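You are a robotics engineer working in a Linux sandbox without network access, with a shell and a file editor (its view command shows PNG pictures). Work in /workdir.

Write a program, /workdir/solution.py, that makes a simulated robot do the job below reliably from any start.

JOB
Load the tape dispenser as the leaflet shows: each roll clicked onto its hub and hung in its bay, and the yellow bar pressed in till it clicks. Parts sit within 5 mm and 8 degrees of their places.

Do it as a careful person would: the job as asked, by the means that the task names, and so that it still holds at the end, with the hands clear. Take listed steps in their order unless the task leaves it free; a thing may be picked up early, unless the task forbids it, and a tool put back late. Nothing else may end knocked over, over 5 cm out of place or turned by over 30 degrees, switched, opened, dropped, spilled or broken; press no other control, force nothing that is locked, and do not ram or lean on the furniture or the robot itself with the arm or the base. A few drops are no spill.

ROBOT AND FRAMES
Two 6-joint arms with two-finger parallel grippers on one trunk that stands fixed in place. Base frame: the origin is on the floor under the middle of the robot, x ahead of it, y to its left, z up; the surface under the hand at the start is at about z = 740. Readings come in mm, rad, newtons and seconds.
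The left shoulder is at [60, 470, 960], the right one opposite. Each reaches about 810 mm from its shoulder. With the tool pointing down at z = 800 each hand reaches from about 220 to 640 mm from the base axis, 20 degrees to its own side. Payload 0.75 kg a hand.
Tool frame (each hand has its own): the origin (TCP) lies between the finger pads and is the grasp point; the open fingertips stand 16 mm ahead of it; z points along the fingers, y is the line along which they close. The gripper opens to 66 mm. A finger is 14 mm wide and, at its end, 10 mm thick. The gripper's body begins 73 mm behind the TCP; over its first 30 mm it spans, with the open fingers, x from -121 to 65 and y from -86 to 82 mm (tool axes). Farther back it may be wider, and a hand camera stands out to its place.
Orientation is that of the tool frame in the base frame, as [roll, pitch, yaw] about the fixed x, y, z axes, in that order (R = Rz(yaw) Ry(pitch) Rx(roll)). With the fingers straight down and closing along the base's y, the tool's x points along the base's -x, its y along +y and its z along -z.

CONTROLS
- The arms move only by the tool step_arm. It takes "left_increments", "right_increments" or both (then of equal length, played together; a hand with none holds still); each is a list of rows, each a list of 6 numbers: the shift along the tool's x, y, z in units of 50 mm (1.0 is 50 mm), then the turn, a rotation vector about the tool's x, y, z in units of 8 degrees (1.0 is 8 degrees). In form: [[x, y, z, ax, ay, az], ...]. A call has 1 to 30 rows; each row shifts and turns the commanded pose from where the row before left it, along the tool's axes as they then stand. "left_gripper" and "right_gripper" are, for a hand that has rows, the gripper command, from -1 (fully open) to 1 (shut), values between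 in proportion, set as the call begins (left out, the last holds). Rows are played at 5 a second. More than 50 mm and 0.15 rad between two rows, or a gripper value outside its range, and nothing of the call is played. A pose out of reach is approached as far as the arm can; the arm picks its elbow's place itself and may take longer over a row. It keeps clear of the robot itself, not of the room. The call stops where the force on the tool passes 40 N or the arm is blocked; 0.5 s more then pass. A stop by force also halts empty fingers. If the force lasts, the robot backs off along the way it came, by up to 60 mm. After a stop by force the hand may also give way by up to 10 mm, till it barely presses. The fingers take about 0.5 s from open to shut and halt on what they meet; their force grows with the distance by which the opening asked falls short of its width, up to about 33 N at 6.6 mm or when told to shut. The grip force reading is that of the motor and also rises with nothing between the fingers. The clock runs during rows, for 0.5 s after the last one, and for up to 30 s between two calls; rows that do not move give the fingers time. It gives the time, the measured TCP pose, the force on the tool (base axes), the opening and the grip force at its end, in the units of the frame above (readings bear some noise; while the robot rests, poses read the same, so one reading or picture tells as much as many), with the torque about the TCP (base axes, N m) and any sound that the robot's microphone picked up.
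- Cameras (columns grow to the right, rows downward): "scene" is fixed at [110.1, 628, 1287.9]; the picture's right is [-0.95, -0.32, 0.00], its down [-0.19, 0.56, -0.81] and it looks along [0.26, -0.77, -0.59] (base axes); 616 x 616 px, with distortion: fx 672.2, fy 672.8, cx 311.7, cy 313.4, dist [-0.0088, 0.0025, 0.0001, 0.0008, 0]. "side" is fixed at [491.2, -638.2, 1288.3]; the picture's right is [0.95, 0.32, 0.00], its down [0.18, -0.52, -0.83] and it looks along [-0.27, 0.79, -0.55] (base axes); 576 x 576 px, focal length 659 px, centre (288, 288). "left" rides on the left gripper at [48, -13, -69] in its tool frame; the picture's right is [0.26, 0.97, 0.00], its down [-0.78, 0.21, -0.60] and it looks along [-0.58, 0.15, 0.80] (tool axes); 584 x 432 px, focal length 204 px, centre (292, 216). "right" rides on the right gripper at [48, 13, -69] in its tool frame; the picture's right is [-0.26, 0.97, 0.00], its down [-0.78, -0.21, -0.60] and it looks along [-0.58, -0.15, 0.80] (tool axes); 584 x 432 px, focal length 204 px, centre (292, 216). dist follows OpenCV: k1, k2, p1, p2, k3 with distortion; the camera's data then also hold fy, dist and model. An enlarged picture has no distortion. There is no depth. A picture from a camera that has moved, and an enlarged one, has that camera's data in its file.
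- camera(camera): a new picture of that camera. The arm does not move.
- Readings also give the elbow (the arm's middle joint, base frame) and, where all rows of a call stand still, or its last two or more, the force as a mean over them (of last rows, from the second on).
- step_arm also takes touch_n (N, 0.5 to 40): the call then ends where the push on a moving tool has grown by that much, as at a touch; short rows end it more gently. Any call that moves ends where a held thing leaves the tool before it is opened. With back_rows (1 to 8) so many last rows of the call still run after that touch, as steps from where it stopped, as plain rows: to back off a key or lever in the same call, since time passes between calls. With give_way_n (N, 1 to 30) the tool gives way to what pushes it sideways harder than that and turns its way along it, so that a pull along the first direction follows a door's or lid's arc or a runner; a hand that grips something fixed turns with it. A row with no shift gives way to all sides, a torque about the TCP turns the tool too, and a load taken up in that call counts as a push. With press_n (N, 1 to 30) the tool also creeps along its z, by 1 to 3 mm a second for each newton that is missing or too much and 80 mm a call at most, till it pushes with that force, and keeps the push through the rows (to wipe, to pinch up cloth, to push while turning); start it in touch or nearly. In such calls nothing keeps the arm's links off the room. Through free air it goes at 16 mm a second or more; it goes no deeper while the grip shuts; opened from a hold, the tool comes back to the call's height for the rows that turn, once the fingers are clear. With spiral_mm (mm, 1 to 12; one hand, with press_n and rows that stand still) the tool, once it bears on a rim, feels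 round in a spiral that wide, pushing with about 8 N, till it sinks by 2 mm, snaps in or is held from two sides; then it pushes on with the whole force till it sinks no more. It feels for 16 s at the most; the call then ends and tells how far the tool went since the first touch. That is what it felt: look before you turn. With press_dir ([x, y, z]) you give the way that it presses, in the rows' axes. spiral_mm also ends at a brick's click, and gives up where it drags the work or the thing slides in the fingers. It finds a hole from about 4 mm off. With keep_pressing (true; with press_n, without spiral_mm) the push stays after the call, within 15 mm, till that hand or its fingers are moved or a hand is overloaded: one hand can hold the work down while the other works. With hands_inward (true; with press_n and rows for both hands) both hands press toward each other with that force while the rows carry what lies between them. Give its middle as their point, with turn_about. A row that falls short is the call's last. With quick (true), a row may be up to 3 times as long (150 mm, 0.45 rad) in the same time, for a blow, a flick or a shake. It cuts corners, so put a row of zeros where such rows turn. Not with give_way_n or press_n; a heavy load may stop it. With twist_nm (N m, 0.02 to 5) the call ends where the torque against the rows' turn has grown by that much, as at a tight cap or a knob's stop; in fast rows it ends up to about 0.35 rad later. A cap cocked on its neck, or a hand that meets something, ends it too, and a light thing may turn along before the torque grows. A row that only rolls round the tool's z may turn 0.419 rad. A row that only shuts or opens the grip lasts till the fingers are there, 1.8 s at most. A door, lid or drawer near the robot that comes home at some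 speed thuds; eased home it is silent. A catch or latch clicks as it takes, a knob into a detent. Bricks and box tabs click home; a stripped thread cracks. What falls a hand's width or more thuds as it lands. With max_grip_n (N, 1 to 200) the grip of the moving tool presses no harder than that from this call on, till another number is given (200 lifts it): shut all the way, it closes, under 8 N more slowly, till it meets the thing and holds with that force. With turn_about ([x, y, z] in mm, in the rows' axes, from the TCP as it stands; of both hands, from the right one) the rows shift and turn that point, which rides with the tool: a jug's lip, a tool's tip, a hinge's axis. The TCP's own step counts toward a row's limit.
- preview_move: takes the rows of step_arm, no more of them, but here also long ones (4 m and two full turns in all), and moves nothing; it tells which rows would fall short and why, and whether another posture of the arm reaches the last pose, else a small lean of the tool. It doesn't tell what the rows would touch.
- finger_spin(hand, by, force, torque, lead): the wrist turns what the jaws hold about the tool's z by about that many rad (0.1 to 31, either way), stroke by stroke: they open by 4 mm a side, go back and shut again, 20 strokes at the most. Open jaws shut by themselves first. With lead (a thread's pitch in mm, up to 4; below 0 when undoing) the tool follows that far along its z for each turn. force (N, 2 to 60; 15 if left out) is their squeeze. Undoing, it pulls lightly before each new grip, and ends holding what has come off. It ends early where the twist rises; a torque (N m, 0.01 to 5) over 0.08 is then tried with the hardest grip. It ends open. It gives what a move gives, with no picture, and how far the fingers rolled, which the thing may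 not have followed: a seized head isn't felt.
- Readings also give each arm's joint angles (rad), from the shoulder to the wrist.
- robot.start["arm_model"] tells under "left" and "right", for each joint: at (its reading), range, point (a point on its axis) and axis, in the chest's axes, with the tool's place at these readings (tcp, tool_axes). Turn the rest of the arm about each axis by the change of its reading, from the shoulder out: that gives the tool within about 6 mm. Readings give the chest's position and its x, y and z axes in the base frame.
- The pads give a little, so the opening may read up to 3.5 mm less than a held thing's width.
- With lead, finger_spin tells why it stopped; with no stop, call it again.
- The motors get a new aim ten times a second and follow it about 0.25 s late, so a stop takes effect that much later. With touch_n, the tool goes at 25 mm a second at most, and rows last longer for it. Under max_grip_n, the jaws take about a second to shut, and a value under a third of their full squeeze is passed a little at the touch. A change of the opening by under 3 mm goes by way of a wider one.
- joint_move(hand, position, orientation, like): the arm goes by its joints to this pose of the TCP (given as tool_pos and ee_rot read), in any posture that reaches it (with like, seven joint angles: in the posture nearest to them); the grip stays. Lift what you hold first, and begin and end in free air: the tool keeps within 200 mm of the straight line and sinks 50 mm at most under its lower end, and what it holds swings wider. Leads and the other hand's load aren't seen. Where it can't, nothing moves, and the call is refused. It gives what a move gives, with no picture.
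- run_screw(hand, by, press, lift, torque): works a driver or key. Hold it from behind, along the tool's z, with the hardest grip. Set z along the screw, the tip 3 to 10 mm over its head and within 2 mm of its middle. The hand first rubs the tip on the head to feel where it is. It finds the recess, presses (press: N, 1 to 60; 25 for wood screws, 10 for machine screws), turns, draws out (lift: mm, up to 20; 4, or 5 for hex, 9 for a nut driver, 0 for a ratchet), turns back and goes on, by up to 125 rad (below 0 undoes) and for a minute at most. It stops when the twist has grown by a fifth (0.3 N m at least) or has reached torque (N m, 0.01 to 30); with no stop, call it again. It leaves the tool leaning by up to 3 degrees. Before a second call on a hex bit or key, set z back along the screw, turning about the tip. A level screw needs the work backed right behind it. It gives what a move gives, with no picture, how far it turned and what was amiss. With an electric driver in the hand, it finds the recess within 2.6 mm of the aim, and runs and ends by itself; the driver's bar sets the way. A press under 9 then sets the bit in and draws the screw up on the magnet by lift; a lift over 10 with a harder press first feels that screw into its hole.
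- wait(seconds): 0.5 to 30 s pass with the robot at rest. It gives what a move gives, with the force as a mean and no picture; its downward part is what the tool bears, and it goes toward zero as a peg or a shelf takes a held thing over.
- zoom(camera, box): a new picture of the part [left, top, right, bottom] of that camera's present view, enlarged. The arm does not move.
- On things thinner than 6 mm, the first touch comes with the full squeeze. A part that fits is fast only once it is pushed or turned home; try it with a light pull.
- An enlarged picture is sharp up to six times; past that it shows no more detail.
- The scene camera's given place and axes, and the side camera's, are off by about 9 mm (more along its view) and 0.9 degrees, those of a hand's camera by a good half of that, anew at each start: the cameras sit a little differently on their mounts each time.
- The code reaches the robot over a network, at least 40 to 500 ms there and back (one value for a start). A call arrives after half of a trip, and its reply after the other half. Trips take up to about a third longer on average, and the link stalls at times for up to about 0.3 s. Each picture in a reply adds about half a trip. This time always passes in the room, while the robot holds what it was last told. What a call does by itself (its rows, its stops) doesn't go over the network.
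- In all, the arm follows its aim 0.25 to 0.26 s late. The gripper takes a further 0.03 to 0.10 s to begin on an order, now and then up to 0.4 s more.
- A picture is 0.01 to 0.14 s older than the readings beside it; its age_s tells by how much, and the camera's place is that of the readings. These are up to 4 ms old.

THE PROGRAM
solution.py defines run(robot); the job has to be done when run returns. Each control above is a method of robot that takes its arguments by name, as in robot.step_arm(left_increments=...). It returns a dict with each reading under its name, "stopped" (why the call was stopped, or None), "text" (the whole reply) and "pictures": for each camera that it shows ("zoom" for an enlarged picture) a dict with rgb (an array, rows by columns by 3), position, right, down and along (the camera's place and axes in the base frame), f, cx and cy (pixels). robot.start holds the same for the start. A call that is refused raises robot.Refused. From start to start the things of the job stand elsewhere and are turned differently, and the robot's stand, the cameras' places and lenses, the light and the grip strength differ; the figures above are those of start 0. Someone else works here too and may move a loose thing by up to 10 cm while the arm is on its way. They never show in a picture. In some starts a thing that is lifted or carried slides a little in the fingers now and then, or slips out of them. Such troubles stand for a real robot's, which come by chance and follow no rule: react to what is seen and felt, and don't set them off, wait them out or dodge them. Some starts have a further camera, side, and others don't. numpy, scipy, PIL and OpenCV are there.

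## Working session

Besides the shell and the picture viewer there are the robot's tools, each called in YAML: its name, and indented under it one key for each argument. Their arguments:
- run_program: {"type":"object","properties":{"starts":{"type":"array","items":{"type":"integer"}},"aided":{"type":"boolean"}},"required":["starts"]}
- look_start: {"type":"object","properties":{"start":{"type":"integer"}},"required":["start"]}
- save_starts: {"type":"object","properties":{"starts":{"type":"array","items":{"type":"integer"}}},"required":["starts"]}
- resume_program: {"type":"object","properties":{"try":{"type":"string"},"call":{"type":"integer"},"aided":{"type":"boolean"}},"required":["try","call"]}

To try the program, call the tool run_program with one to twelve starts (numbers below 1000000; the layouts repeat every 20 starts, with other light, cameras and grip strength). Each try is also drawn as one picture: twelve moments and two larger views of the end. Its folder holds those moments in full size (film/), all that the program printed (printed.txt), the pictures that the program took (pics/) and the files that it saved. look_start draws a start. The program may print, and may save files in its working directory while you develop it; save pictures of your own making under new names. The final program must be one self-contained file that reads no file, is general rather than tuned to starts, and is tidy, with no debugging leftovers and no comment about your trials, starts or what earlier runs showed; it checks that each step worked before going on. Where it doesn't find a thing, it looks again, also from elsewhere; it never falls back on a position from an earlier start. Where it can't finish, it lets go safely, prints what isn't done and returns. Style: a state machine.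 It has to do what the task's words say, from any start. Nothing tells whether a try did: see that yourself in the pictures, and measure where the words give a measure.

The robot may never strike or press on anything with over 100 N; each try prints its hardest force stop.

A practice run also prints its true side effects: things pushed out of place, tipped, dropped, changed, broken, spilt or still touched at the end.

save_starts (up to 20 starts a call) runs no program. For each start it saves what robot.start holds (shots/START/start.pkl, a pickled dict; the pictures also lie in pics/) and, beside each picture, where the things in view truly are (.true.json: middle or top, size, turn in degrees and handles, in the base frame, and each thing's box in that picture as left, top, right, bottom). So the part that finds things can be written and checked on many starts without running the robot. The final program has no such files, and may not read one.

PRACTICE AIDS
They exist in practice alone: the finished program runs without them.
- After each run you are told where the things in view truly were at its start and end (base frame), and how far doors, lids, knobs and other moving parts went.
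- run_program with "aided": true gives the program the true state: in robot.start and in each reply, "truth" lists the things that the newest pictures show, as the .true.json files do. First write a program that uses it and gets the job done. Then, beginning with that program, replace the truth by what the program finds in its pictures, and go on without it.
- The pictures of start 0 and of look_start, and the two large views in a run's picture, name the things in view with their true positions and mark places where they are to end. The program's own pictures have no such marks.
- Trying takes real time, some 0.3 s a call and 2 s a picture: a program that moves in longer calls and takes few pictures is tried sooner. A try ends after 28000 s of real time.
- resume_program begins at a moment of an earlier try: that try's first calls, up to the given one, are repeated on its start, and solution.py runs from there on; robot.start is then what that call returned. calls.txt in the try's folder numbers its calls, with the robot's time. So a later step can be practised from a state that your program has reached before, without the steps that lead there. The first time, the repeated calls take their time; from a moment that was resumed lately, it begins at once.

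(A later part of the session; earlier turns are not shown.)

```bash
cd /workdir && cat src/50_eyes.py src/60_motion.py
```

```text
# ---------------------------------------------------------------- looking

RESTING = (1.0, 1.0, 0.2, 0.002, 0.002, 0.02)
SHIFTED = (40.0, 40.0, 0.2, 0.002, 0.002, 0.4)
GRASPED = (2.5, 2.5, 2.5, 0.05, 0.05, 0.05)
ASKEW = (7.0, 7.0, 7.0, 0.15, 0.15, 0.15)
ENOUGH_SHOWING = 0.2


class Eyes:
    """Takes pictures with the hand cameras and keeps the world up to date."""

    def __init__(self, robot, world, arms, things, fingers):
        self.robot, self.world, self.arms, self.things, self.fingers = robot, world, arms, things, fingers

    def view(self, arm, picture):
        """A whole picture, which also gives the camera's colour balance."""
        arm.whole = View(picture, colour_gains(picture))
        return arm.whole

    def snap(self, arm):
        for each in self.arms:
            self.world.drift(each)
        return self.view(arm, self.robot.camera(camera=arm.side)['pictures'][arm.side])

    def close_up(self, arm, targets):
        """An enlarged picture of shapes, each given with its pose in the camera's frame and its leeway in mm."""
        size, pixels = arm.whole.size, []
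        for shape, pose, leeway in targets:
            corners = np.clip(arm.whole.project(carry(pose, shape.corners)), 0, size)
            margin = 8 + leeway * arm.whole.f / norm(pose[:3, 3])
            pixels += [corners.min(0) - margin, corners.max(0) + margin]
        low, high = np.clip(np.min(pixels, 0), 0, size), np.clip(np.max(pixels, 0), 0, size)
        half = size / 2 * np.clip(((high - low) / size).max(), 0.25, 1.0)
        middle = np.clip((low + high) / 2, half, size - half)
        reply = self.robot.zoom(camera=arm.side, box=[int(v) for v in (*(middle - half), *(middle + half))])
        return View(reply['pictures']['zoom'], arm.whole.gains)

    def blockers(self, arm, ignored, tool=None):
        """What may block the arm's camera, with the tool where it is or at another pose."""
        world = self.world
        here = inv(world.camera(arm))
        there = here if tool is None else inv(tool @ world.mount(arm))
        hands = [(hand_shape(each.opening), (here if each is arm else there) @ world.tool(each)) for each in self.arms]
        return hands + [(thing.shape, (here if thing.holder is arm else there) @ world.pose(thing))
                        for thing in self.things if thing not in ignored and thing.pose is not None]

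    def showing(self, arm, thing, tool=None):
        """The share of a thing's outline that is in sight."""
        camera = self.world.camera(arm) if tool is None else tool @ self.world.mount(arm)
        return Outline(arm.whole, thing.shape, inv(camera) @ self.world.pose(thing), self.blockers(arm, [thing], tool), 200).share

    def calibrate(self, arm, view):
        """The fingers in the picture show how the camera sits on the hand. True if they did."""
        self.fingers.shape = fingers_shape(arm.opening)
        self.world.put(self.fingers, self.world.tool(arm), (0.2, 0.1, 0.2, 0.001, 0.001, 0.001), arm)
        expected, covariance = self.world.expect(arm, self.fingers)
        fit = best_fit(view, self.fingers.shape, expected, covariance, [])
        return fit.good and self.world.update(arm, self.fingers, fit, 40)

    def absorb(self, arm, thing, fit):
        """Take in a fit; if it disagrees with what was known, then the thing has shifted."""
        for spread in (np.zeros(6), GRASPED if thing.holder else 3 * np.array(RESTING), ASKEW):
            self.world.loosen(thing, spread)
            if self.world.update(arm, thing, fit, 35):
                return True
        return False

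    def track(self, arm, view, thing):
        """Fit a thing near where it should be. True if it was seen there."""
        expected, covariance = self.world.expect(arm, thing)
        shape, blockers = thing.shape.held() if thing.holder else thing.shape, self.blockers(arm, [thing])

        def attempt(slack):
            return best_fit(view, shape, expected, covariance + np.diag(thing.variances(slack)), blockers)
        fit = attempt(GRASPED if thing.holder else 2 * np.array(RESTING))
        if not fit.sure:
            second = attempt(ASKEW)
            fit = second if second.quality > fit.quality + 0.04 else fit
        return fit.good and fit.share > ENOUGH_SHOWING / 2 and self.absorb(arm, thing, fit)

    def look(self, arm, things):
        """Take an enlarged picture of things. Returns those that should be in sight but are not where they were."""
        for each in self.arms:
            self.world.drift(each)
        things = [thing for thing in things if self.showing(arm, thing) > ENOUGH_SHOWING]
        if not things:
            return []
        expectations = [self.world.expect(arm, thing) for thing in things]
        view = self.close_up(arm, [(thing.shape, pose, 3 * math.sqrt(covariance[:3, :3].trace()))
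                                   for thing, (pose, covariance) in zip(things, expectations)])
        return [thing for thing in things if not self.track(arm, view, thing)]

    def detect(self, arm, view, thing, riders=()):
        """Search a whole picture for a thing resting anywhere, and make sure in a close-up. True if it was found."""
        camera, blockers = self.world.camera(arm), self.blockers(arm, [thing, *riders])
        covariance = np.diag(thing.variances((7, 7, 6, 0.03, 0.03, 0.07)))
        tries, keep = (1500, 2) if len(thing.spins) == 1 else (600, 1)
        guesses = []
        for rest in thing.rests:
            for peak, spin in itertools.product(colour_peaks(view, camera, thing.shape, rest, thing.yaws, 3), thing.spins):
                guess = inv(camera) @ peak @ turn(2, spin)
                guesses += [(*found, rest) for found in likely_poses(view, thing.shape, guess, covariance, blockers, tries, keep)]
        guesses.sort(key=lambda guess: -guess[0])
        fits = [(Fit(view, thing.shape, pose, pose, covariance, blockers, Fit.NEAR), rest) for _, pose, rest in guesses[:5]]
        fits = sorted(((fit, rest) for fit, rest in fits if fit.good and fit.share > 0.6), key=lambda pair: -pair[0].quality)
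        for rough, rest in fits[:3]:
            fit = best_fit(self.close_up(arm, [(thing.shape, rough.pose, 10)]), thing.shape, rough.pose, covariance / 4, blockers)
            if fit.sure:
                lying = aligned(camera @ fit.pose @ inv(rest), 2, UP)
                lying[2, 3] = TABLE
                carried = [lying @ rest @ inv(self.world.pose(thing)) @ self.world.pose(rider) for rider in riders]
                self.world.put(thing, lying @ rest, SHIFTED)
                for rider, pose in zip(riders, carried):
                    self.world.put(rider, pose, GRASPED)
                return self.absorb(arm, thing, fit)
        return False


# ---------------------------------------------------------------- keeping clear

TIP = move(PAD_X, 0, FINGERTIP)
BODY_BALLS = np.array([(x, y, -79, 5) for x in (-12, 12) for y in (-71, -58, -44, -28, -10, 10, 28, 44, 58, 71)]
                      + [(side * (26 - abs(y) / 7), y, -93, 6) for side in (1, -1) for y in range(-70, 71, 20)]
                      + [(x, y, z, 16) for x, z in ((-76, -122), (-98, -106)) for y in (-10, 10)]
                      + [(-45, 0, -120, 16), (53, 6, -77, 15), (53, -6, -77, 15), (-6, 0, -118, 33), (0, 0, -165, 40)], float)


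def finger_balls(opening):
    return np.array([(x, side * (opening / 2 + y), z, r) for side in (1, -1) for x, y, z, r in (
        (1, 1, 13, 3), (5.5, 1, 13, 3), (-1, 2, 4, 5), (6, 2, 4, 5), (-3, 5, -8, 7), (7, 5, -8, 7), (-7, 9, -22, 11),
        (7, 9, -22, 11), (-15, 11, -42, 15), (14, 11, -42, 15), (-12, 12, -62, 15), (10, 12, -62, 15))])


def ball_gap(some, others):
    near = others[norm(others[:, :3] - some[:, :3].mean(0)) < 450]
    return (cdist(some[:, :3], near[:, :3]) - some[:, 3:] - near[:, 3]).min(initial=99)


class Room:
    """Distances between an arm, with what it holds, and everything else."""

    def __init__(self, world, arms, things):
        self.world, self.arms, self.things = world, arms, things
        self.front, self.back, self.left, self.right = 250.0, 650.0, 400.0, -400.0
        self.stands = []
        self.stand_shape = Shape([lathe([(25, 0), (25, 40)])], tubes=[(-99, 25, 0, STAND_TOP + FLANGE_LOW)])

    def mark_out(self, hubs):
        """The hubs' stands mark the work place: table edge in front, leaflet behind, other things to both sides."""
        places = np.array([self.world.pose(hub)[:3, 3] for hub in hubs])
        self.stands = [move(x, y, TABLE) for x, y, _ in places]
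        self.front, self.back = places[:, 0].max() - 205, places[:, 0].max() + 59
        self.left, self.right = places[:, 1].max() + 105, places[:, 1].min() - 170

    @staticmethod
    def links(arm, tool, q):
        """Balls (x, y, z, radius) along the upper arm and the forearm."""
        elbow = arm.shoulder + (turn(2, q[0]) @ turn(1, q[1]))[:3, :3] @ arm.UPPER
        wrist = tool[:3, 3] - arm.HAND * tool[:3, 2]
        steps = np.arange(1, 7)[:, None] / 6
        return np.c_[np.vstack([arm.shoulder + (elbow - arm.shoulder) * steps, elbow + (wrist - elbow) * steps]), np.full(12, 45)]

    def arm_balls(self, arm, tool, q, opening):
        hand = np.vstack([finger_balls(opening), BODY_BALLS])
        return np.vstack([np.c_[carry(tool, hand[:, :3]), hand[:, 3]], self.links(arm, tool, q)])

    def surroundings(self, points):
        x, y, z = (points - (0, 0, TABLE)).T
        leaflet = np.maximum((self.back - x) * 0.88 + z * 0.47, z - 280)
        tall = np.max([self.left + 200 - y, z - 200, 250 - x], 0)
        return np.min([z, leaflet, tall, np.maximum(self.left - y, z - 90), np.maximum(y - self.right, z - 50),
                       np.maximum(x - 200, z - 105)], 0)

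    def leeway(self, thing, points):
        """How far points of a thing that lies on the table are from all else."""
        gaps = [other.shape.distance(carry(inv(self.world.pose(other)), points)).min() for other in self.things
                if other is not thing and other.pose is not None]
        gaps += [self.stand_shape.distance(carry(inv(stand), points)).min() for stand in self.stands]
        return min(*gaps, self.back - points[:, 0].max())

    def checker(self, arm, opening, other_arm, cargo=None, touching=()):
        """A function of a tool pose and its joint angles that gives the least gap to anything, in mm.

        The other arm is given as balls. The fingers and the cargo (points in the tool frame) may touch
        the things named in touching.
        """
        world = self.world
        solids = [(thing.shape, inv(world.pose(thing)), thing in touching) for thing in self.things
                  if thing.pose is not None and thing.holder is not arm and not (thing.holder and thing in touching)]
        solids += [(self.stand_shape, inv(stand), bool(touching)) for stand in self.stands]
        cargo = np.zeros((0, 3)) if cargo is None else cargo
        hand = np.vstack([BODY_BALLS, finger_balls(opening), np.c_[cargo, np.zeros(len(cargo))]])
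        body = 12 + len(BODY_BALLS)
        allowance = (np.arange(12 + len(hand)) >= body) * 10.0 * bool(touching)

        def gap(tool, q, rival=other_arm):
            balls = np.vstack([self.links(arm, tool, q), np.c_[carry(tool, hand[:, :3]), hand[:, 3]]])
            least = min(40, (self.surroundings(balls[:, :3]) - balls[:, 3] + allowance).min())
            for shape, into, touched in solids:
                some = balls[:body] if touched else balls
                points = carry(into, some[:, :3])
                near = norm(points - shape.middle) - some[:, 3] < shape.radius + least
                if near.any():
                    least = min(least, (shape.distance(points[near]) - some[near, 3]).min())
            return min(least, ball_gap(balls[:len(balls) - len(cargo) * bool(touching)], rival))
        return gap

    def route(self, arm, goal):
        """Joint angles to pass on the way to a goal, ending with it; None if no clear way is found."""
        world, start, other = self.world, arm.q, self.arms[1 - self.arms.index(arm)]
        cargo = None if arm.load is None else carry(world.in_hand(arm.load), arm.load.shape.hull)
        checker = self.checker(arm, arm.opening, self.arm_balls(other, world.tool(other), other.q, other.opening), cargo)

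        def gap(q):
            return checker(world.tool(arm, q), q)
        ends = [(q, gap(q)) for q in (start, goal)]

        def clear(a, b):
            for t in np.linspace(0, 1, int(np.abs(b - a).max() / 0.05) + 3)[1:-1]:
                q = a + (b - a) * t
                if gap(q) < min(25, *(least - 3 + 60 * np.abs(q - end).max() for end, least in ends)):
                    return False
            return True

        def raised(q, height):
            return world.joints(arm, move(-0.4 * height, 0.4 * height * arm.outward, height) @ world.tool(arm, q), q)
        ways = [[]] + [way for h in (50, 100, 170) for way in
                       ([raised(start, h)], [raised(goal, h)], [raised(start, h), raised(goal, h)])]
        ways += [[(start + goal) / 2 + RANDOM.normal(size=6) * 0.35 - (0, 0.3, 0, 0, 0, 0)] for _ in range(40)]
        for way in ways:
            if all(q is not None and ((q > arm.LIMITS[:, 0] + 0.05) & (q < arm.LIMITS[:, 1] - 0.05)).all() and gap(q) > 25
                   for q in way) and all(map(clear, [start] + way, way + [goal])):
                return way + [goal]
        return None


# ---------------------------------------------------------------- moving

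class Setback(Exception):
    """A step did not work; the job looks at how things stand and goes on from there."""


class Motion:
    """Drives the arms by their joints, making up for the droop and the friction of each."""

    def __init__(self, robot, world, room, arms):
        self.robot, self.world, self.room, self.arms = robot, world, room, arms
        self.clicks = 0

    def call(self, arm, aim, control, **arguments):
        """Run a control that leaves the arm's motors aiming at these joint angles."""
        try:
            reply = control(**arguments)
        except self.robot.Refused as refusal:
            raise Setback('the %s arm was refused a move: %s' % (arm.side, refusal))
        for each in self.arms:
            each.read(reply)
        arm.aim = arm.q if reply['stopped'] else aim
        self.clicks += any(sound in str(reply.get('heard')) for sound in ('click', 'snap'))
        if reply['stopped']:
            raise Setback('the %s arm was stopped: %s' % (arm.side, reply['stopped']))
        for each in self.arms:
            if each.has_lost_load():
                raise Setback('the %s slipped from the %s hand' % (each.load.name, each.side))

    def play(self, arm, aims, still=1, **options):
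        poses = [arm.pose(q) for q in (arm.aim, *aims)]
        rows = [(to_twist(inv(a) @ b) / np.repeat([50, math.radians(8)], 3)).tolist() for a, b in zip(poses, poses[1:])]
        self.call(arm, aims[-1], self.robot.step_arm, **{arm.side + '_increments': rows + [[0.0] * 6] * still}, **options)

    def rest(self, arm, **options):
        """Aim the motors so that the arm stays where it is and pushes on nothing."""
        self.play(arm, [(arm.aim + arm.q + arm.droop) / 2, arm.q + arm.droop], 2, **options)

    def grip(self, arm, opening):
        arm.asked = opening
        self.rest(arm, **{arm.side + '_gripper': max(-1.0, 1 - opening / 33)})

    @staticmethod
    def learn(arm, direction):
        """After a free move each joint lags its aim by its droop and its play."""
        miss = (arm.aim - arm.q - arm.droop - direction * arm.play) * np.abs(direction)
        arm.droop = np.clip(arm.droop + miss * (0.25, 0.35, 0.35, 0.25, 0.25, 0.25), *arm.DROOPS)
        arm.play = np.clip(arm.play + direction * miss * (0.2, 0.35, 0.15, 0.05, 0.03, 0.03), 0.5 * arm.PLAY, 2 * arm.PLAY)

    def travel(self, arm, goal):
        """Go through free air to these joint angles."""
        way = self.room.route(arm, goal)
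        if way is None:
            raise Setback('no clear way for the %s arm' % arm.side)
        for q in way:
            direction = np.sign(q - arm.q)
            aim = np.clip(q + arm.droop + direction * arm.play, *arm.LIMITS.T)
            self.call(arm, aim, self.robot.joint_move, hand=arm.side, position=arm.pose(aim)[:3, 3].tolist(),
                      orientation=to_angles(arm.pose(aim)), like=np.insert(aim * arm.signs, 2, 0).tolist())
            if np.abs(arm.q - q).max() > 0.15:
                raise Setback('the %s arm did not get there' % arm.side)
        self.call(arm, arm.aim, self.robot.wait, seconds=0.5)
        self.learn(arm, direction)

    def step(self, arm, goal, pace=6.0, free=True):
        """Move the tool to a pose nearby, at a pace in mm a row. Returns by how far it missed."""
        q = self.world.joints(arm, goal, arm.q)
        if q is None or np.abs(q - arm.q).max() > 0.8:
            raise Setback('out of reach of the %s arm' % arm.side)
        change, gap = q - arm.q, arm.gap(self.world.tool(arm), goal)
        direction = np.sign(change) * (np.abs(change) > 0.2 * arm.PLAY)
        lead = arm.q + arm.droop + direction * arm.play
        count = min(int(max(norm(gap[:3]), 150 * norm(gap[3:])) / pace) + 1, 28)
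        self.play(arm, [lead + change * (k + 1) / count for k in range(count)])
        if free and not arm.is_propped():
            self.learn(arm, direction)
        return norm(arm.gap(self.world.tool(arm), goal) * (1, 1, 1, 40, 40, 40))

    def glide(self, arm, goal, stride=20.0, pace=6.0):
        """Move the tool along a straight line, correcting after each stride."""
        start = self.world.tool(arm)
        way = to_twist(inv(start) @ goal)
        count, miss = int(max(norm(way[:3]), 150 * norm(way[3:])) / stride) + 1, 0.0
        for k in range(count):
            miss, before = self.step(arm, start @ from_twist(way * (k + 1) / count), pace), miss
            if min(miss, before) > 12 or miss > 5 and arm.is_propped():
                raise Setback('something is in the way of the %s hand' % arm.side)
        return miss

    def settle(self, arm, goal, precision):
        """Glide to a pose and go on correcting until the tool rests close to it, or bears on something just short of it."""
        miss = self.glide(arm, goal, 14.0)
        for attempt in range(10):
            if miss < (5.0 if arm.is_propped() else precision * (1 + 0.1 * attempt)):
                return
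            if arm.is_propped():
                break
            miss = self.step(arm, goal)
        raise Setback('the %s hand does not get to its place' % arm.side)

    def lower(self, arm, goal, depth):
        """Lower the load to a goal through a mouth at that height above it; where it catches, lift it and try again."""
        for _ in range(4):
            self.glide(arm, shifted(goal, UP, depth + 8))
            self.step(arm, shifted(goal, UP, depth + 3), 3.0)
            for height in np.linspace(depth + 3, 0, int(depth / 5) + 3)[1:]:
                miss = self.step(arm, shifted(goal, UP, height), 3.0, free=False)
                if miss > 5:
                    break
            if miss < 4.5:
                return
        raise Setback('the %s has caught on an edge' % arm.load.name)

    def press(self, arm, force, depth):
        """Push straight down, harder and harder, until something clicks. True if it did."""
        clicks, start = self.clicks, self.world.tool(arm)[:3, 3]
        for level in np.arange(6, force + 0.1, 3):
            levers = arm.slopes(arm.pose, arm.q)[:3] / 1000
            missing = np.clip((level * UP - arm.force) * (0.4, 0.4, 0.9), -6, 6)
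            self.play(arm, [arm.aim - missing @ levers / arm.STIFFNESS], 2)
            if self.clicks > clicks or norm(self.world.tool(arm)[:3, 3] - start) > depth:
                break
        self.rest(arm)
        return self.clicks > clicks
```

```bash
cd /workdir && cat src/70_plans.py src/90_run.py
```

```text
# ---------------------------------------------------------------- choosing grips and poses

STAND_OFF, OVER_BAY = 70.0, 100.0
SPARE, WIDE_OPEN = 18.0, 66.0
FLIPS, AROUND = (0.0, math.pi), (-4.0, 4.0)
BAR_SEATS = [move(0, POST_Y, POST_TOP - PEG_LENGTH) @ turn(2, flip) for flip in FLIPS]


def pinch(lean, flip, inset=0.0):
    """A tool from above, closing along y and leaning about y; the origin lies on the pads, inset from the tips."""
    return turn(1, lean) @ turn(2, flip) @ DOWN @ inv(TIP) @ move(z=inset)


def shifted(pose, direction, distance):
    return move(*(np.asarray(direction) * distance)) @ pose


def optimise(merit, choices, bounds, rounds=20):
    """The highest merit(choice, *values) that differential evolution finds, as (merit, choice, values)."""
    low, high = np.array(bounds, float).T
    size = 4 + 6 * len(bounds)

    def trial(choice, values):
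        return merit(choice, *values), choice, values

    def worth(result):
        return result[0]
    crowds = [sorted((trial(choice, RANDOM.uniform(low, high)) for _ in range(6 * size)), key=worth)[-size:] for choice in choices]
    for generation in range(1, rounds + 1):
        for crowd in crowds:
            for k, (_, choice, values) in enumerate(crowd):
                a, b, leader = (crowd[i][2] for i in (*RANDOM.choice(size, 2, replace=False), -1 - RANDOM.integers(size // 4)))
                child = values + RANDOM.uniform(0.4, 0.9) * (leader - values + a - b)
                crowd[k] = max(crowd[k], trial(choice, np.clip(child, low, high)), key=worth)
            crowd.sort(key=worth)
        crowds.sort(key=lambda crowd: crowd[-1][0])
        if generation % 7 == 0:
            crowds = crowds[len(crowds) // 2:]
    return crowds[-1][-1]


class Bay:
    """A roll, its hub and the place where the two hang; side is +1 where the flange faces the dispenser's -x."""

    def __init__(self, label, hub_label, radius, width, colours, x, side):
        self.radius, self.width, self.x, self.side = radius, width, x, side
        self.top, self.middle = FLANGE_HIGH + width, FLANGE_HIGH + width / 2
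        self.roll = Thing(label + ' roll', roll_shape(radius, width, colours[0]), [move()])
        self.hub = Thing(hub_label + ' hub', hub_shape(width, colours[1:]), [move(z=STAND_TOP)])
        self.reel = Thing(label + ' reel', hub_shape(width, colours, radius), [move(z=STAND_TOP)])
        self.parts, self.clicks, self.presses = [self.hub, self.roll], 0, 0

    def seat(self, lean=0.0):
        """The hung reel in the dispenser's frame, its x axis leaning from the vertical about the axle."""
        return (move(self.x, SEAT_Y, SEAT_Z) @ turn(0, lean) @ turn(1, self.side * math.pi / 2)
                @ turn(2, math.pi * (self.side > 0)) @ move(z=-self.middle))

    def wall_grip(self, lean, flip):
        return move((BORE + self.radius) / 2, 0, self.width - 5) @ turn(2, math.pi / 2) @ pinch(lean, flip, 5) @ move(PAD_X)

    def thumbs(self, lean, flip):
        """The wide open fingers with their tips on the roll's upper face."""
        return move(26 - 4 * math.tanh(9 * lean), 0, self.width + 5 * abs(math.sin(lean))) @ pinch(lean, flip)

    def axle_grip(self, lean, flip):
        return move(z=self.top + 7 + 2 * abs(math.sin(lean))) @ pinch(lean, flip, 5)

    def rim_grip(self, flip):
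        return move(36, 0, self.middle - 0.5) @ turn(1, -math.pi / 2) @ turn(2, flip + math.pi / 2) @ inv(TIP)


class Planner:
    """Rates poses by how easily an arm reaches them and how much room they leave."""

    def __init__(self, world, room, arms, parked):
        self.world, self.room, self.arms, self.parked = world, room, arms, parked

    def other(self, arm):
        return self.arms[1 - self.arms.index(arm)]

    def is_parked(self, arm):
        return np.abs(arm.q - self.parked[arm]).max() < 0.15

    def checker(self, arm, opening, cargo=None, touching=()):
        """Gaps for one arm while the other is parked."""
        other = self.other(arm)
        rival = self.room.arm_balls(other, other.pose(self.parked[other]), self.parked[other], 66)
        return self.room.checker(arm, opening, rival, cargo, touching)

    def rate(self, arm, gap, pose, back=UP, depth=STAND_OFF):
        """Merit (above 0 if it can be done, 1 at best) and joint angles of a pose that is entered from its back."""
        overreach = arm.overreach(pose)
        if overreach > -1:
            return -0.5 - overreach / 100, None
        q = max(arm.solve(pose), key=lambda angles: arm.ease(angles) - 0.2 * abs(angles[3]))
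        read = pose @ inv(self.world.tool(arm, q)) @ arm.pose(q)
        ease = 1.0
        for at in (shifted(read, back, depth), read):
            if arm.overreach(at) > -1:
                return -0.5 - arm.overreach(at) / 100, None
            near = min(arm.solve(at), key=lambda angles: np.abs(angles - q).sum())
            ease = min(ease, arm.ease(near), 3 - 3 * np.abs(near - q).max())
        merit = min(ease, gap(pose, near) / 18) if ease > -0.3 else ease
        return (math.sqrt(merit) * (1 - 0.04 * abs(q[3]) - 0.02 * abs(q[5])) if merit > 0 else merit / 3), near

    def entry(self, arm, gap, pose, back=UP, depth=STAND_OFF):
        """The joint angles from which a pose is entered."""
        merit, q = self.rate(arm, gap, pose, back, depth)
        q = self.world.joints(arm, shifted(pose, back, depth), q) if merit > 0 else None
        if q is None:
            raise Setback('the %s arm cannot reach that far' % arm.side)
        return q

    def viewpoint(self, arm, target, distance):
        """Joint angles for a steep view of a point, in the part of the picture that the fingers leave free."""
        heading, gap = math.atan2(*(target - arm.shoulder)[1::-1]), self.checker(arm, arm.opening)
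        eye = move(0.16 * distance - arm.mount[0, 3], 0, -arm.mount[2, 3] - distance)

        def pose(lean):
            return move(*target) @ turn(2, heading) @ turn(1, -lean) @ turn(2, -heading) @ DOWN @ eye
        best = max(np.linspace(0, 1, 21), key=lambda lean: self.rate(arm, gap, pose(lean), UP, 0)[0] - 0.4 * lean)
        return self.entry(arm, gap, pose(best), UP, 0)


def run(robot):
    Job(robot).run()
```

```bash
cd /workdir && cat src/80_job.py
```

```text
# ---------------------------------------------------------------- the job

LOOKOUTS = ((10, -50), (30, 50), (90, -90), (90, 90), (-50, -150), (-50, 150), (60, -190), (60, 190), (-80, -20), (-80, 20))
MOST_STEPS, MOST_SETBACKS = 120, 16


class Job:
    """The state machine. Each state is a method that returns the name of the next state."""

    def __init__(self, robot):
        self.robot = robot
        self.arms = [Arm(side, robot.start) for side in ('left', 'right')]
        self.dispenser = Thing('dispenser', dispenser_shape(), [move()], degrees(0, 45, 90, 135), degrees(*range(0, 360, 12)))
        self.bar = Thing('bar', bar_shape(), [move()], degrees(*range(0, 180, 6)))
        self.bays = [Bay('white', 'narrow', 49, 24, (WHITE, BLUE), -36.5, 1), Bay('kraft', 'wide', 51, 36, (KRAFT, RED), 30.5, -1)]
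        self.things = [self.dispenser, self.bar] + [thing for bay in self.bays for thing in (bay.roll, bay.hub, bay.reel)]
        fingers = Thing('fingers', None, [], FLIPS)
        self.world = World(self.arms, self.things + [fingers])
        self.eyes = Eyes(robot, self.world, self.arms, self.things, fingers)
        self.room = Room(self.world, self.arms, self.things)
        self.motion = Motion(robot, self.world, self.room, self.arms)
        self.parked = {arm: arm.solve(move(340, 400 * arm.outward, 1080) @ DOWN)[0] for arm in self.arms}
        self.planner = Planner(self.world, self.room, self.arms, self.parked)
        self.state, self.steps, self.setbacks = 'begin', 0, 0
        self.unseen, self.looks = self.parts(), 0
        self.bay, self.bar_clicked, self.bar_presses, self.inspected = None, False, 0, False

    def run(self):
        while self.state:
            self.steps += 1
            if self.steps > MOST_STEPS or self.setbacks > MOST_SETBACKS:
                self.state = 'give_up'
            try:
                self.state = getattr(self, self.state)()
            except Setback as setback:
                print('Setback: %s.' % setback)
                self.state, self.setbacks = 'recover', self.setbacks + 1

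    # ------------------------------------------------------------ how things stand

    def parts(self):
        return [self.dispenser] + [thing for bay in self.bays for thing in bay.parts] + [self.bar]

    def offset(self, thing, base, seat):
        """Where a thing's middle lies from its seat on another thing, in the seat's axes, and its tilt there."""
        if thing.pose is None or thing.holder or base.pose is None:
            return np.full(3, math.inf), math.inf
        pose = inv(self.world.pose(base) @ seat) @ self.world.pose(thing)
        return carry(pose, thing.shape.middle) - thing.shape.middle, angle_between(pose[:3, 2], UP)

    def bar_height(self):
        """How far the bar, standing in its sockets, has yet to go down; infinite if it is elsewhere."""
        shift, tilt = self.offset(self.bar, self.dispenser, BAR_SEATS[0])
        return shift[2] if norm(shift[:2]) < 3.5 and tilt < 0.12 and shift[2] < PEG_LENGTH - 1 else math.inf

    def bar_is_home(self):
        return self.bar_height() < (3.0 if self.bar_clicked or self.bar_presses > 2 else -3.0)

    def roll_height(self, bay):
        """How far the roll, sitting on its hub, has yet to go down; infinite if it is elsewhere."""
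        shift, tilt = self.offset(bay.roll, bay.hub, move(z=FLANGE_HIGH))
        return shift[2] if norm(shift[:2]) < 7 and tilt < 0.25 and -4 < shift[2] < bay.width + 3 else math.inf

    def is_hung(self, bay):
        shift, tilt = self.offset(bay.reel, self.dispenser, bay.seat())
        return norm(shift) < 4.5 and tilt < 0.12

    def fitted(self):
        """The parts that sit on the dispenser."""
        return [bay.reel for bay in self.bays if self.is_hung(bay)] + ([self.bar] if self.bar_height() < math.inf else [])

    def hanging(self, arm, grips):
        """How well an arm could hang the reel with one of these grips, with which, and at what lean."""
        bay, dispenser = self.bay, self.world.pose(self.dispenser)
        gap = self.planner.checker(arm, bay.width + 13, touching=[self.dispenser, bay.reel])

        def merit(k, lean):
            return self.planner.rate(arm, gap, dispenser @ bay.seat(lean) @ grips[k], UP, OVER_BAY)[0] - 0.25 * abs(lean)
        worth, k, (lean,) = optimise(merit, range(len(grips)), [(-0.95, 0.95)], 6)
        return worth, k, lean

    def rim_hold(self):
        """The tool's pose in the frame of the held reel, that frame turned so that the fingers come along its x."""
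        grip = inv(self.world.in_hand(self.bay.reel))
        return turn(2, -math.atan2(-grip[1, 2], -grip[0, 2])) @ grip

    # ------------------------------------------------------------ small steps

    def park(self, arm):
        if not self.planner.is_parked(arm):
            self.motion.travel(arm, self.parked[arm])

    def see(self, arm, *things):
        for thing in self.eyes.look(arm, things):
            raise Setback('the %s is not where it was' % thing.name)

    def glance(self, arm, gap, thing, pose):
        """Where the hand or its load hides a thing from a pose, look at the thing from beside that pose."""
        def merit(place):
            reach = self.planner.rate(arm, gap, place, UP, 0)[0]
            return min(self.eyes.showing(arm, thing, place), 0.55, 2 * reach) - norm(place[:3, 3] - pose[:3, 3]) / 600
        if self.eyes.showing(arm, thing, pose) < 1.5 * ENOUGH_SHOWING:
            places = [move(r * math.cos(a), r * math.sin(a), 25) @ pose for r in (45, 80) for a in degrees(*range(0, 360, 30))]
            self.motion.travel(arm, self.planner.entry(arm, gap, max(places, key=merit), UP, 0))
            self.see(arm, thing)

    def approach(self, arm, gap, goal, things, stops, back=UP, depth=STAND_OFF):
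        """Come at goal() from its back, looking at the things from the stand-off and from each stop."""
        self.glance(arm, gap, things[0], shifted(goal(), back, depth))
        self.motion.travel(arm, self.planner.entry(arm, gap, goal(), back, depth))
        arm.way_out = back, self.world.tool(arm)[:3, 3] @ back
        self.see(arm, *things)
        for distance in stops:
            self.motion.glide(arm, shifted(goal(), back, distance))
            self.see(arm, *things)

    def leave(self, arm):
        """Back out to the stand-off, veering toward the shoulder where the arm would be at full stretch."""
        if arm.way_out:
            (back, level), tool, arm.way_out = arm.way_out, self.world.tool(arm), None
            goal = shifted(tool, back, level - tool[:3, 3] @ back)
            inward = (arm.shoulder - goal[:3, 3]) / norm(arm.shoulder - goal[:3, 3])
            excess = arm.overreach(goal @ inv(tool) @ arm.pose(arm.q)) + 15
            self.motion.glide(arm, shifted(goal, inward, max(excess, 0)), 20.0, 8.0)

    def lift(self, arm):
        """Lift the load off the table; where something overhangs it, first draw it out sideways."""
        points = carry(self.world.pose(arm.load), arm.load.shape.hull)

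        def merit(shift):
            return min(3, *(self.room.leeway(arm.load, points + shift + UP * h) for h in range(2, 60, 6))) - norm(shift) / 10
        shift = max([np.zeros(3)] + [np.array(point) for r in (6, 12, 20) for point in circle(r, 2, 12)], key=merit)
        if shift.any():
            self.motion.glide(arm, move(*shift) @ self.world.tool(arm), 10.0)
        self.leave(arm)

    def pick(self, arm, gap, thing, grip, width, settled, back=UP):
        """Grasp a thing; grip is the tool's pose in the thing's frame, settled the same once the fingers have shut."""
        def goal():
            return self.world.pose(thing) @ grip
        self.motion.grip(arm, width + SPARE)
        self.approach(arm, gap, goal, [thing], (26,), back)
        self.motion.settle(arm, goal(), 1.7)
        self.motion.grip(arm, 0)
        if not width - 5 < arm.opening < width + 4:
            raise Setback('the %s is not between the fingers' % thing.name)
        self.world.put(thing, self.world.tool(arm) @ inv(settled), GRASPED, arm)
        arm.load, arm.hold = thing, arm.opening

    def release(self, arm):
        thing, arm.load = arm.load, None
        if thing.holder is arm:
            self.world.put(thing, self.world.pose(thing), GRASPED)
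        self.motion.grip(arm, arm.opening + 13)

    def push(self, thing, base, opening, goal, bounds, force):
        """Press a thing down onto its base with the fingertips, at the best goal(flip, *values). True at a click."""
        planner = self.planner
        gaps = {arm: planner.checker(arm, opening, touching=[thing, base]) for arm in self.arms}

        def merit(choice, lean, *rest):
            arm, flip = choice
            return planner.rate(arm, gaps[arm], goal(flip, lean, *rest))[0] - 0.3 * abs(lean) - 0.1 * planner.is_parked(arm)
        _, (arm, flip), how = optimise(merit, list(itertools.product(self.arms, FLIPS)), [(-0.8, 0.8), *bounds], 14)
        self.park(planner.other(arm))
        self.motion.grip(arm, opening)
        clicks = self.motion.clicks
        self.approach(arm, gaps[arm], lambda: goal(flip, *how), [thing], (20,))
        self.motion.settle(arm, shifted(goal(flip, *how), UP, 4), 2.0)
        self.motion.step(arm, shifted(goal(flip, *how), UP, -1), 3.0, free=False)
        clicked = self.motion.clicks > clicks or self.motion.press(arm, force, 15)
        self.leave(arm)
        self.world.loosen(thing, GRASPED)
        self.see(arm, base, thing)
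        return clicked

    # ------------------------------------------------------------ states that look and decide

    def begin(self):
        for arm in self.arms:
            arm.calibrated = self.eyes.calibrate(arm, self.eyes.view(arm, self.robot.start['pictures'][arm.side]))
        return 'survey'

    def survey(self):
        """Look from high above, each time from another place, until every part has been seen."""
        if self.looks == len(LOOKOUTS):
            return 'give_up'
        middle = World.MIDDLE if self.dispenser.pose is None else self.world.pose(self.dispenser)
        target, self.looks = middle[:3, 3] + (*LOOKOUTS[self.looks], 0), self.looks + 1
        arm = self.arms[self.looks % 2]
        arm = arm if arm.load is None else self.planner.other(arm)
        self.park(self.planner.other(arm))
        self.motion.travel(arm, self.planner.viewpoint(arm, target, 420))
        view = self.eyes.snap(arm)
        arm.calibrated = arm.calibrated or self.eyes.calibrate(arm, view)
        for thing in self.parts():
            riders = self.fitted() if thing is self.dispenser else []
            if thing.holder:
                continue
            seen = thing.pose is not None and self.eyes.showing(arm, thing) > 2 * ENOUGH_SHOWING and not self.eyes.look(arm, [thing])
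            if seen or thing in self.unseen and self.eyes.detect(arm, view, thing, riders):
                self.unseen, arm.placed = [other for other in self.unseen if other is not thing], True
        if self.unseen or not all(each.placed for each in self.arms):
            return 'survey'
        if not self.room.stands:
            self.room.mark_out([bay.hub for bay in self.bays])
        self.looks = 0
        return 'review'

    def review(self):
        """Choose the next step from where the parts have been seen, in the leaflet's order."""
        held = next((arm.load for arm in self.arms if arm.load), None)
        self.bay = bay = next((bay for bay in self.bays if not self.is_hung(bay)), None)
        if held is self.bar:
            return 'set_bar'
        if held:
            self.bay = bay = next(bay for bay in self.bays if held in bay.parts)
            return 'set_roll' if held is bay.roll else 'hang_reel' if self.can_hang(held.holder) else 'hand_over'
        if not self.bar_is_home():
            return 'press_bar' if self.bar_height() < math.inf else 'pick_bar'
        if bay is None:
            return 'finish'
        if bay.reel in bay.parts:
            return 'lift_reel'
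        return 'press_roll' if self.roll_height(bay) < math.inf else 'pick_roll'

    def can_hang(self, arm):
        if arm.hold < 3 * AXLE:
            return False
        other = self.hanging(self.planner.other(arm), [self.bay.rim_grip(flip) for flip in FLIPS])[0]
        return self.hanging(arm, [self.rim_hold()])[0] > min(0.3, 0.4 * other, other)

    def recover(self):
        """After a setback, keep only what is firmly held, back out, and look at everything anew."""
        for arm in self.arms:
            if arm.has_lost_load():
                if arm.load.holder is arm:
                    arm.load.pose = arm.load.holder = None
                arm.load = None
        self.unseen = [thing for thing in self.parts() if thing.holder is None]
        for arm in self.arms:
            if arm.load is None:
                self.motion.grip(arm, arm.asked or arm.opening + 13)
        for arm in self.arms:
            self.leave(arm)
        return 'survey'

    def finish(self):
        if not self.inspected:
            self.unseen, self.inspected = self.parts(), True
            return 'survey'
        for arm in self.arms:
            self.park(arm)
        print('The dispenser is loaded.')

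    def give_up(self):
        """Lay down what is held, lift the hands clear and say what is left."""
        for arm in self.arms:
            for action in (self.leave, self.lay_down, self.leave, self.park):
                try:
                    action(arm)
                except Setback as setback:
                    print('Setback: %s.' % setback)
        left = [] if self.bar_is_home() else ['the bar is not pressed in']
        left += ['the %s is not hung' % bay.roll.name for bay in self.bays if not self.is_hung(bay)]
        print('Not done: %s.' % '; '.join(left or ['the last check']))

    def lay_down(self, arm):
        """Set the load on a free patch of the table and let go."""
        if arm.load is None:
            return
        thing, gap = arm.load, self.planner.checker(arm, arm.opening + 13, touching=[arm.load])
        points = carry(self.world.in_hand(thing), thing.shape.hull)
        level = aligned(self.world.pose(thing), 2, UP) @ inv(self.world.in_hand(thing)) if arm.hold < 20 else DOWN

        def pose(x, y, yaw):
            turned = turn(2, yaw) @ move(*-level[:3, 3]) @ level
            return move(x, y, TABLE + 1 - carry(turned, points)[:, 2].min()) @ turned

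        def merit(_, *how):
            return min(self.planner.rate(arm, gap, pose(*how))[0], self.room.leeway(thing, carry(pose(*how), points)) / 40)
        goal = pose(*optimise(merit, [arm], [(self.room.front + 60, self.room.back - 80), (self.room.right + 60, self.room.left - 60), AROUND])[2])
        self.park(self.planner.other(arm))
        self.motion.travel(arm, self.planner.entry(arm, gap, goal))
        arm.way_out = UP, self.world.tool(arm)[2, 3]
        self.motion.glide(arm, goal)
        self.release(arm)

    # ------------------------------------------------------------ states that handle the bar

    def pick_bar(self):
        """The bar lies in a tight spot, so the hand may come askew; the bar then turns to the closing fingers."""
        planner, bar, lying = self.planner, self.bar, self.world.pose(self.bar)
        picking = {arm: planner.checker(arm, BAR_WIDTH + SPARE, touching=[bar]) for arm in self.arms}
        setting = {arm: planner.checker(arm, BAR_WIDTH, touching=[bar, self.dispenser]) for arm in self.arms}
        seats, corners = [self.world.pose(self.dispenser) @ seat for seat in BAR_SEATS], bar.shape.hull

        def grip(flip, along, lean, inset, tilt=0.0, skew=0.0):
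            return move(along, 0, 18 + 3 * abs(math.sin(lean))) @ turn(2, skew) @ turn(0, tilt) @ pinch(lean, flip, inset)

        def merit(choice, along, lean, inset, tilt, skew):
            arm, flip = choice
            worth = planner.rate(arm, picking[arm], lying @ grip(flip, along, lean, inset, tilt, skew))[0]
            if worth > 0:
                turned = lying @ move(along) @ turn(2, skew) @ move(-along)
                worth = min(worth, max(self.room.leeway(bar, carry(turned, corners)) / 6 + 0.3, 0.5 - 10 * abs(skew)),
                            max(planner.rate(arm, setting[arm], seat @ grip(flip, along, lean, inset))[0] for seat in seats))
            return worth - 0.2 * abs(lean) - 0.3 * abs(tilt) - 0.4 * abs(skew) - (along / 150) ** 2 + 0.03 * (inset - 4)
        _, (arm, flip), how = optimise(merit, list(itertools.product(self.arms, FLIPS)),
                                       [(-48, 48), (-0.7, 0.7), (1, 4), (-0.4, 0.4), (-0.35, 0.35)], 35)
        self.park(planner.other(arm))
        self.pick(arm, picking[arm], bar, grip(flip, *how), BAR_WIDTH, grip(flip, *how[:3]))
        self.bar_clicked, self.bar_presses = False, 0
        self.lift(arm)
        return 'review'

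    def set_bar(self):
        bar, arm = self.bar, self.bar.holder
        self.park(self.planner.other(arm))
        self.see(arm, bar)
        gap = self.planner.checker(arm, BAR_WIDTH, touching=[self.dispenser])

        def goal(seat):
            return self.world.pose(self.dispenser) @ seat @ inv(self.world.in_hand(bar))
        best = max(BAR_SEATS, key=lambda seat: self.planner.rate(arm, gap, goal(seat))[0])
        self.approach(arm, gap, lambda: goal(best), [self.dispenser, bar], (38, 20))
        clicks = self.motion.clicks
        self.motion.lower(arm, shifted(goal(best), UP, 1), PEG_LENGTH - 1)
        self.bar_clicked = self.motion.clicks > clicks or self.motion.press(arm, 24, 8)
        if not self.bar_clicked:
            self.see(arm, self.dispenser)
        self.release(arm)
        self.leave(arm)
        self.see(arm, self.dispenser, bar)
        return 'review'

    def press_bar(self):
        """Press on the bar's middle, and if that gives no click, over each peg."""
        along = (0, -PEG_X, PEG_X)[self.bar_presses % 3]

        def goal(flip, lean, around):
            return self.world.pose(self.bar) @ move(along, 0, BAR_HEIGHT + 2) @ turn(2, around) @ pinch(lean, flip)
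        self.bar_clicked = self.push(self.bar, self.dispenser, 2.0, goal, [AROUND], 30)
        self.bar_presses += 1
        return 'review'

    # ------------------------------------------------------------ states that handle a roll

    def pick_roll(self):
        planner, bay, roll = self.planner, self.bay, self.bay.roll
        wall, lying, hub = bay.radius - BORE, self.world.pose(roll), self.world.pose(bay.hub)
        picking = {arm: planner.checker(arm, wall + SPARE, touching=[roll]) for arm in self.arms}
        setting = {arm: planner.checker(arm, wall + 13, touching=[roll, bay.hub]) for arm in self.arms}

        def merit(choice, lean, here, there):
            arm, flip = choice
            grip = bay.wall_grip(lean, flip)
            return min(planner.rate(arm, picking[arm], lying @ turn(2, here) @ grip)[0],
                       planner.rate(arm, setting[arm], hub @ move(z=FLANGE_HIGH + 12) @ turn(2, there) @ grip)[0]) - 0.3 * abs(lean)
        _, (arm, flip), (lean, here, _) = optimise(merit, list(itertools.product(self.arms, FLIPS)), [(-0.8, 0.8), AROUND, AROUND])
        self.park(planner.other(arm))
        self.pick(arm, picking[arm], roll, turn(2, here) @ bay.wall_grip(lean, flip), wall, bay.wall_grip(lean, flip))
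        self.lift(arm)
        return 'review'

    def set_roll(self):
        """Lower the roll over the hub until the inner finger is nearly on the drum, and let it slide on."""
        bay, roll, arm = self.bay, self.bay.roll, self.bay.roll.holder
        self.park(self.planner.other(arm))
        self.see(arm, roll)
        gap = self.planner.checker(arm, arm.opening + 13, touching=[bay.hub])

        def goal(around):
            grip = inv(self.world.in_hand(roll))
            lowest = carry(grip, [(-2, 0, FINGERTIP), (8.5, 0, FINGERTIP)])[:, 2].min()
            return self.world.pose(bay.hub) @ move(z=bay.top + 3 - lowest) @ turn(2, around) @ grip
        there = optimise(lambda _, around: self.planner.rate(arm, gap, goal(around))[0], [arm], [AROUND], 6)[2][0]
        self.approach(arm, gap, lambda: goal(there), [bay.hub, roll], (38,))
        depth = bay.top - (inv(self.world.pose(bay.hub)) @ goal(there) @ self.world.in_hand(roll))[2, 3]
        bay.clicks, bay.presses = self.motion.clicks, 0
        self.motion.lower(arm, goal(there), depth)
        self.see(arm, bay.hub)
        self.release(arm)
        self.world.put(roll, self.world.pose(bay.hub) @ move(z=FLANGE_HIGH + 4), (1, 1, 5, 0.03, 0.03, 0.03))
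        self.leave(arm)
        self.see(arm, bay.hub, roll)
        return 'review'

    def press_roll(self):
        """Both fingertips press on the roll, as near to the hub's axis as the opening allows."""
        bay = self.bay

        def goal(flip, lean, around):
            return aligned(self.world.pose(bay.roll), 2, UP) @ turn(2, around) @ bay.thumbs(lean, flip)
        if self.motion.clicks == bay.clicks:
            self.push(bay.roll, bay.hub, WIDE_OPEN, goal, [AROUND], 30)
        bay.presses += 1
        if self.roll_height(bay) < 2.5 and (self.motion.clicks > bay.clicks or bay.presses > 2):
            self.world.put(bay.reel, self.world.pose(bay.hub), RESTING)
            bay.parts, bay.roll.pose, bay.hub.pose = [bay.reel], None, None
        bay.clicks = self.motion.clicks
        return 'review'

    # ------------------------------------------------------------ states that handle a reel: a roll on its hub

    def lift_reel(self):
        planner, bay, reel = self.planner, self.bay, self.bay.reel
        gaps = {arm: planner.checker(arm, 2 * AXLE + SPARE, touching=[reel]) for arm in self.arms}
        hanging = {arm: self.hanging(arm, [bay.rim_grip(flip) for flip in FLIPS])[0] for arm in self.arms}
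        standing = self.world.pose(reel)

        def merit(choice, lean, around):
            arm, flip = choice
            lifting = planner.rate(arm, gaps[arm], standing @ turn(2, around) @ bay.axle_grip(lean, flip))[0] - 0.3 * abs(lean)
            return max(min(lifting, hanging[planner.other(arm)]), min(lifting, hanging[arm]) * 0.4) + 0.1 * lifting
        _, (arm, flip), (lean, around) = optimise(merit, list(itertools.product(self.arms, FLIPS[:1])), [(-0.8, 0.8), AROUND], 14)
        self.park(planner.other(arm))
        self.pick(arm, gaps[arm], reel, turn(2, around) @ bay.axle_grip(lean, flip), 2 * AXLE, bay.axle_grip(lean, flip))
        self.leave(arm)
        return 'review'

    def hand_over(self):
        """The other hand takes the reel by its rim, the only grip with which it fits into its bay."""
        planner, bay, reel, giver = self.planner, self.bay, self.bay.reel, self.bay.reel.holder
        taker = planner.other(giver)
        self.see(giver, reel)
        worth, k, _ = self.hanging(taker, [bay.rim_grip(flip) for flip in FLIPS])
        held = inv(self.world.in_hand(reel))
        giving = planner.checker(giver, giver.opening, carry(inv(held), reel.shape.hull), [reel])
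        taking = planner.checker(taker, bay.width + 1 + SPARE, touching=[reel])

        def poses(flip, x, y, z, heading, rise, roll, around):
            offered = move(x, y, z) @ turn(2, heading * taker.outward) @ turn(1, -rise) @ turn(0, roll)
            return offered @ turn(2, -around) @ held, offered @ bay.rim_grip(flip), offered[2, 2]

        def merit(flip, *how):
            give, take, upright = poses(flip, *how)
            worth, q = planner.rate(giver, giving, give, -give[:3, 2], 50)
            balls = self.room.arm_balls(giver, give, giver.q if q is None else q, giver.opening)
            other = planner.rate(taker, lambda *at: taking(*at, balls), take, -take[:3, 2])[0]
            return min(worth, other) + 0.1 * (worth + other) + (0.3 * upright if giver.hold < 3 * AXLE else 0) - how[2] / 2000
        _, flip, how = optimise(merit, [FLIPS[k]] if worth > 0 else FLIPS,
                                [(self.room.front + 80, self.room.back - 80), (-250, 250), (900, 1080), (1.2, 3.0), (0, 1.0), AROUND, AROUND], 28)
        give, take, _ = poses(flip, *how)
        self.park(taker)
        self.motion.travel(giver, planner.entry(giver, giving, give, UP, 0))
        self.see(giver, reel)
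        balls = self.room.arm_balls(giver, self.world.tool(giver), giver.q, giver.opening)
        self.pick(taker, lambda *at: taking(*at, balls), reel, turn(2, how[-1]) @ bay.rim_grip(flip), bay.width + 1,
                  bay.rim_grip(flip), -take[:3, 2])
        taker.way_out, giver.way_out = None, (-give[:3, 2], 50 - self.world.tool(giver)[:3, 3] @ give[:3, 2])
        self.release(giver)
        self.leave(giver)
        self.see(taker, reel)
        return 'review'

    def hang_reel(self):
        planner, bay, reel, arm = self.planner, self.bay, self.bay.reel, self.bay.reel.holder
        self.park(planner.other(arm))
        gap = planner.checker(arm, bay.width + 13, touching=[self.dispenser])
        lean, depth = self.hanging(arm, [self.rim_hold()])[2], WALL_TOP - SEAT_Z + bay.radius - 2

        def goal():
            return self.world.pose(self.dispenser) @ move(0.5 * bay.side) @ bay.seat(lean) @ self.rim_hold()
        self.approach(arm, gap, goal, [self.dispenser, reel], (depth + 12,), UP, OVER_BAY)
        self.motion.lower(arm, goal(), depth)
        self.motion.press(arm, 6, 5)
        if self.world.tool(arm)[2, 3] < goal()[2, 3] - 4.5:
            raise Setback('the %s finds no support in its bay' % reel.name)
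        self.release(arm)
        self.leave(arm)
        self.see(arm, self.dispenser, reel)
        return 'review'
```

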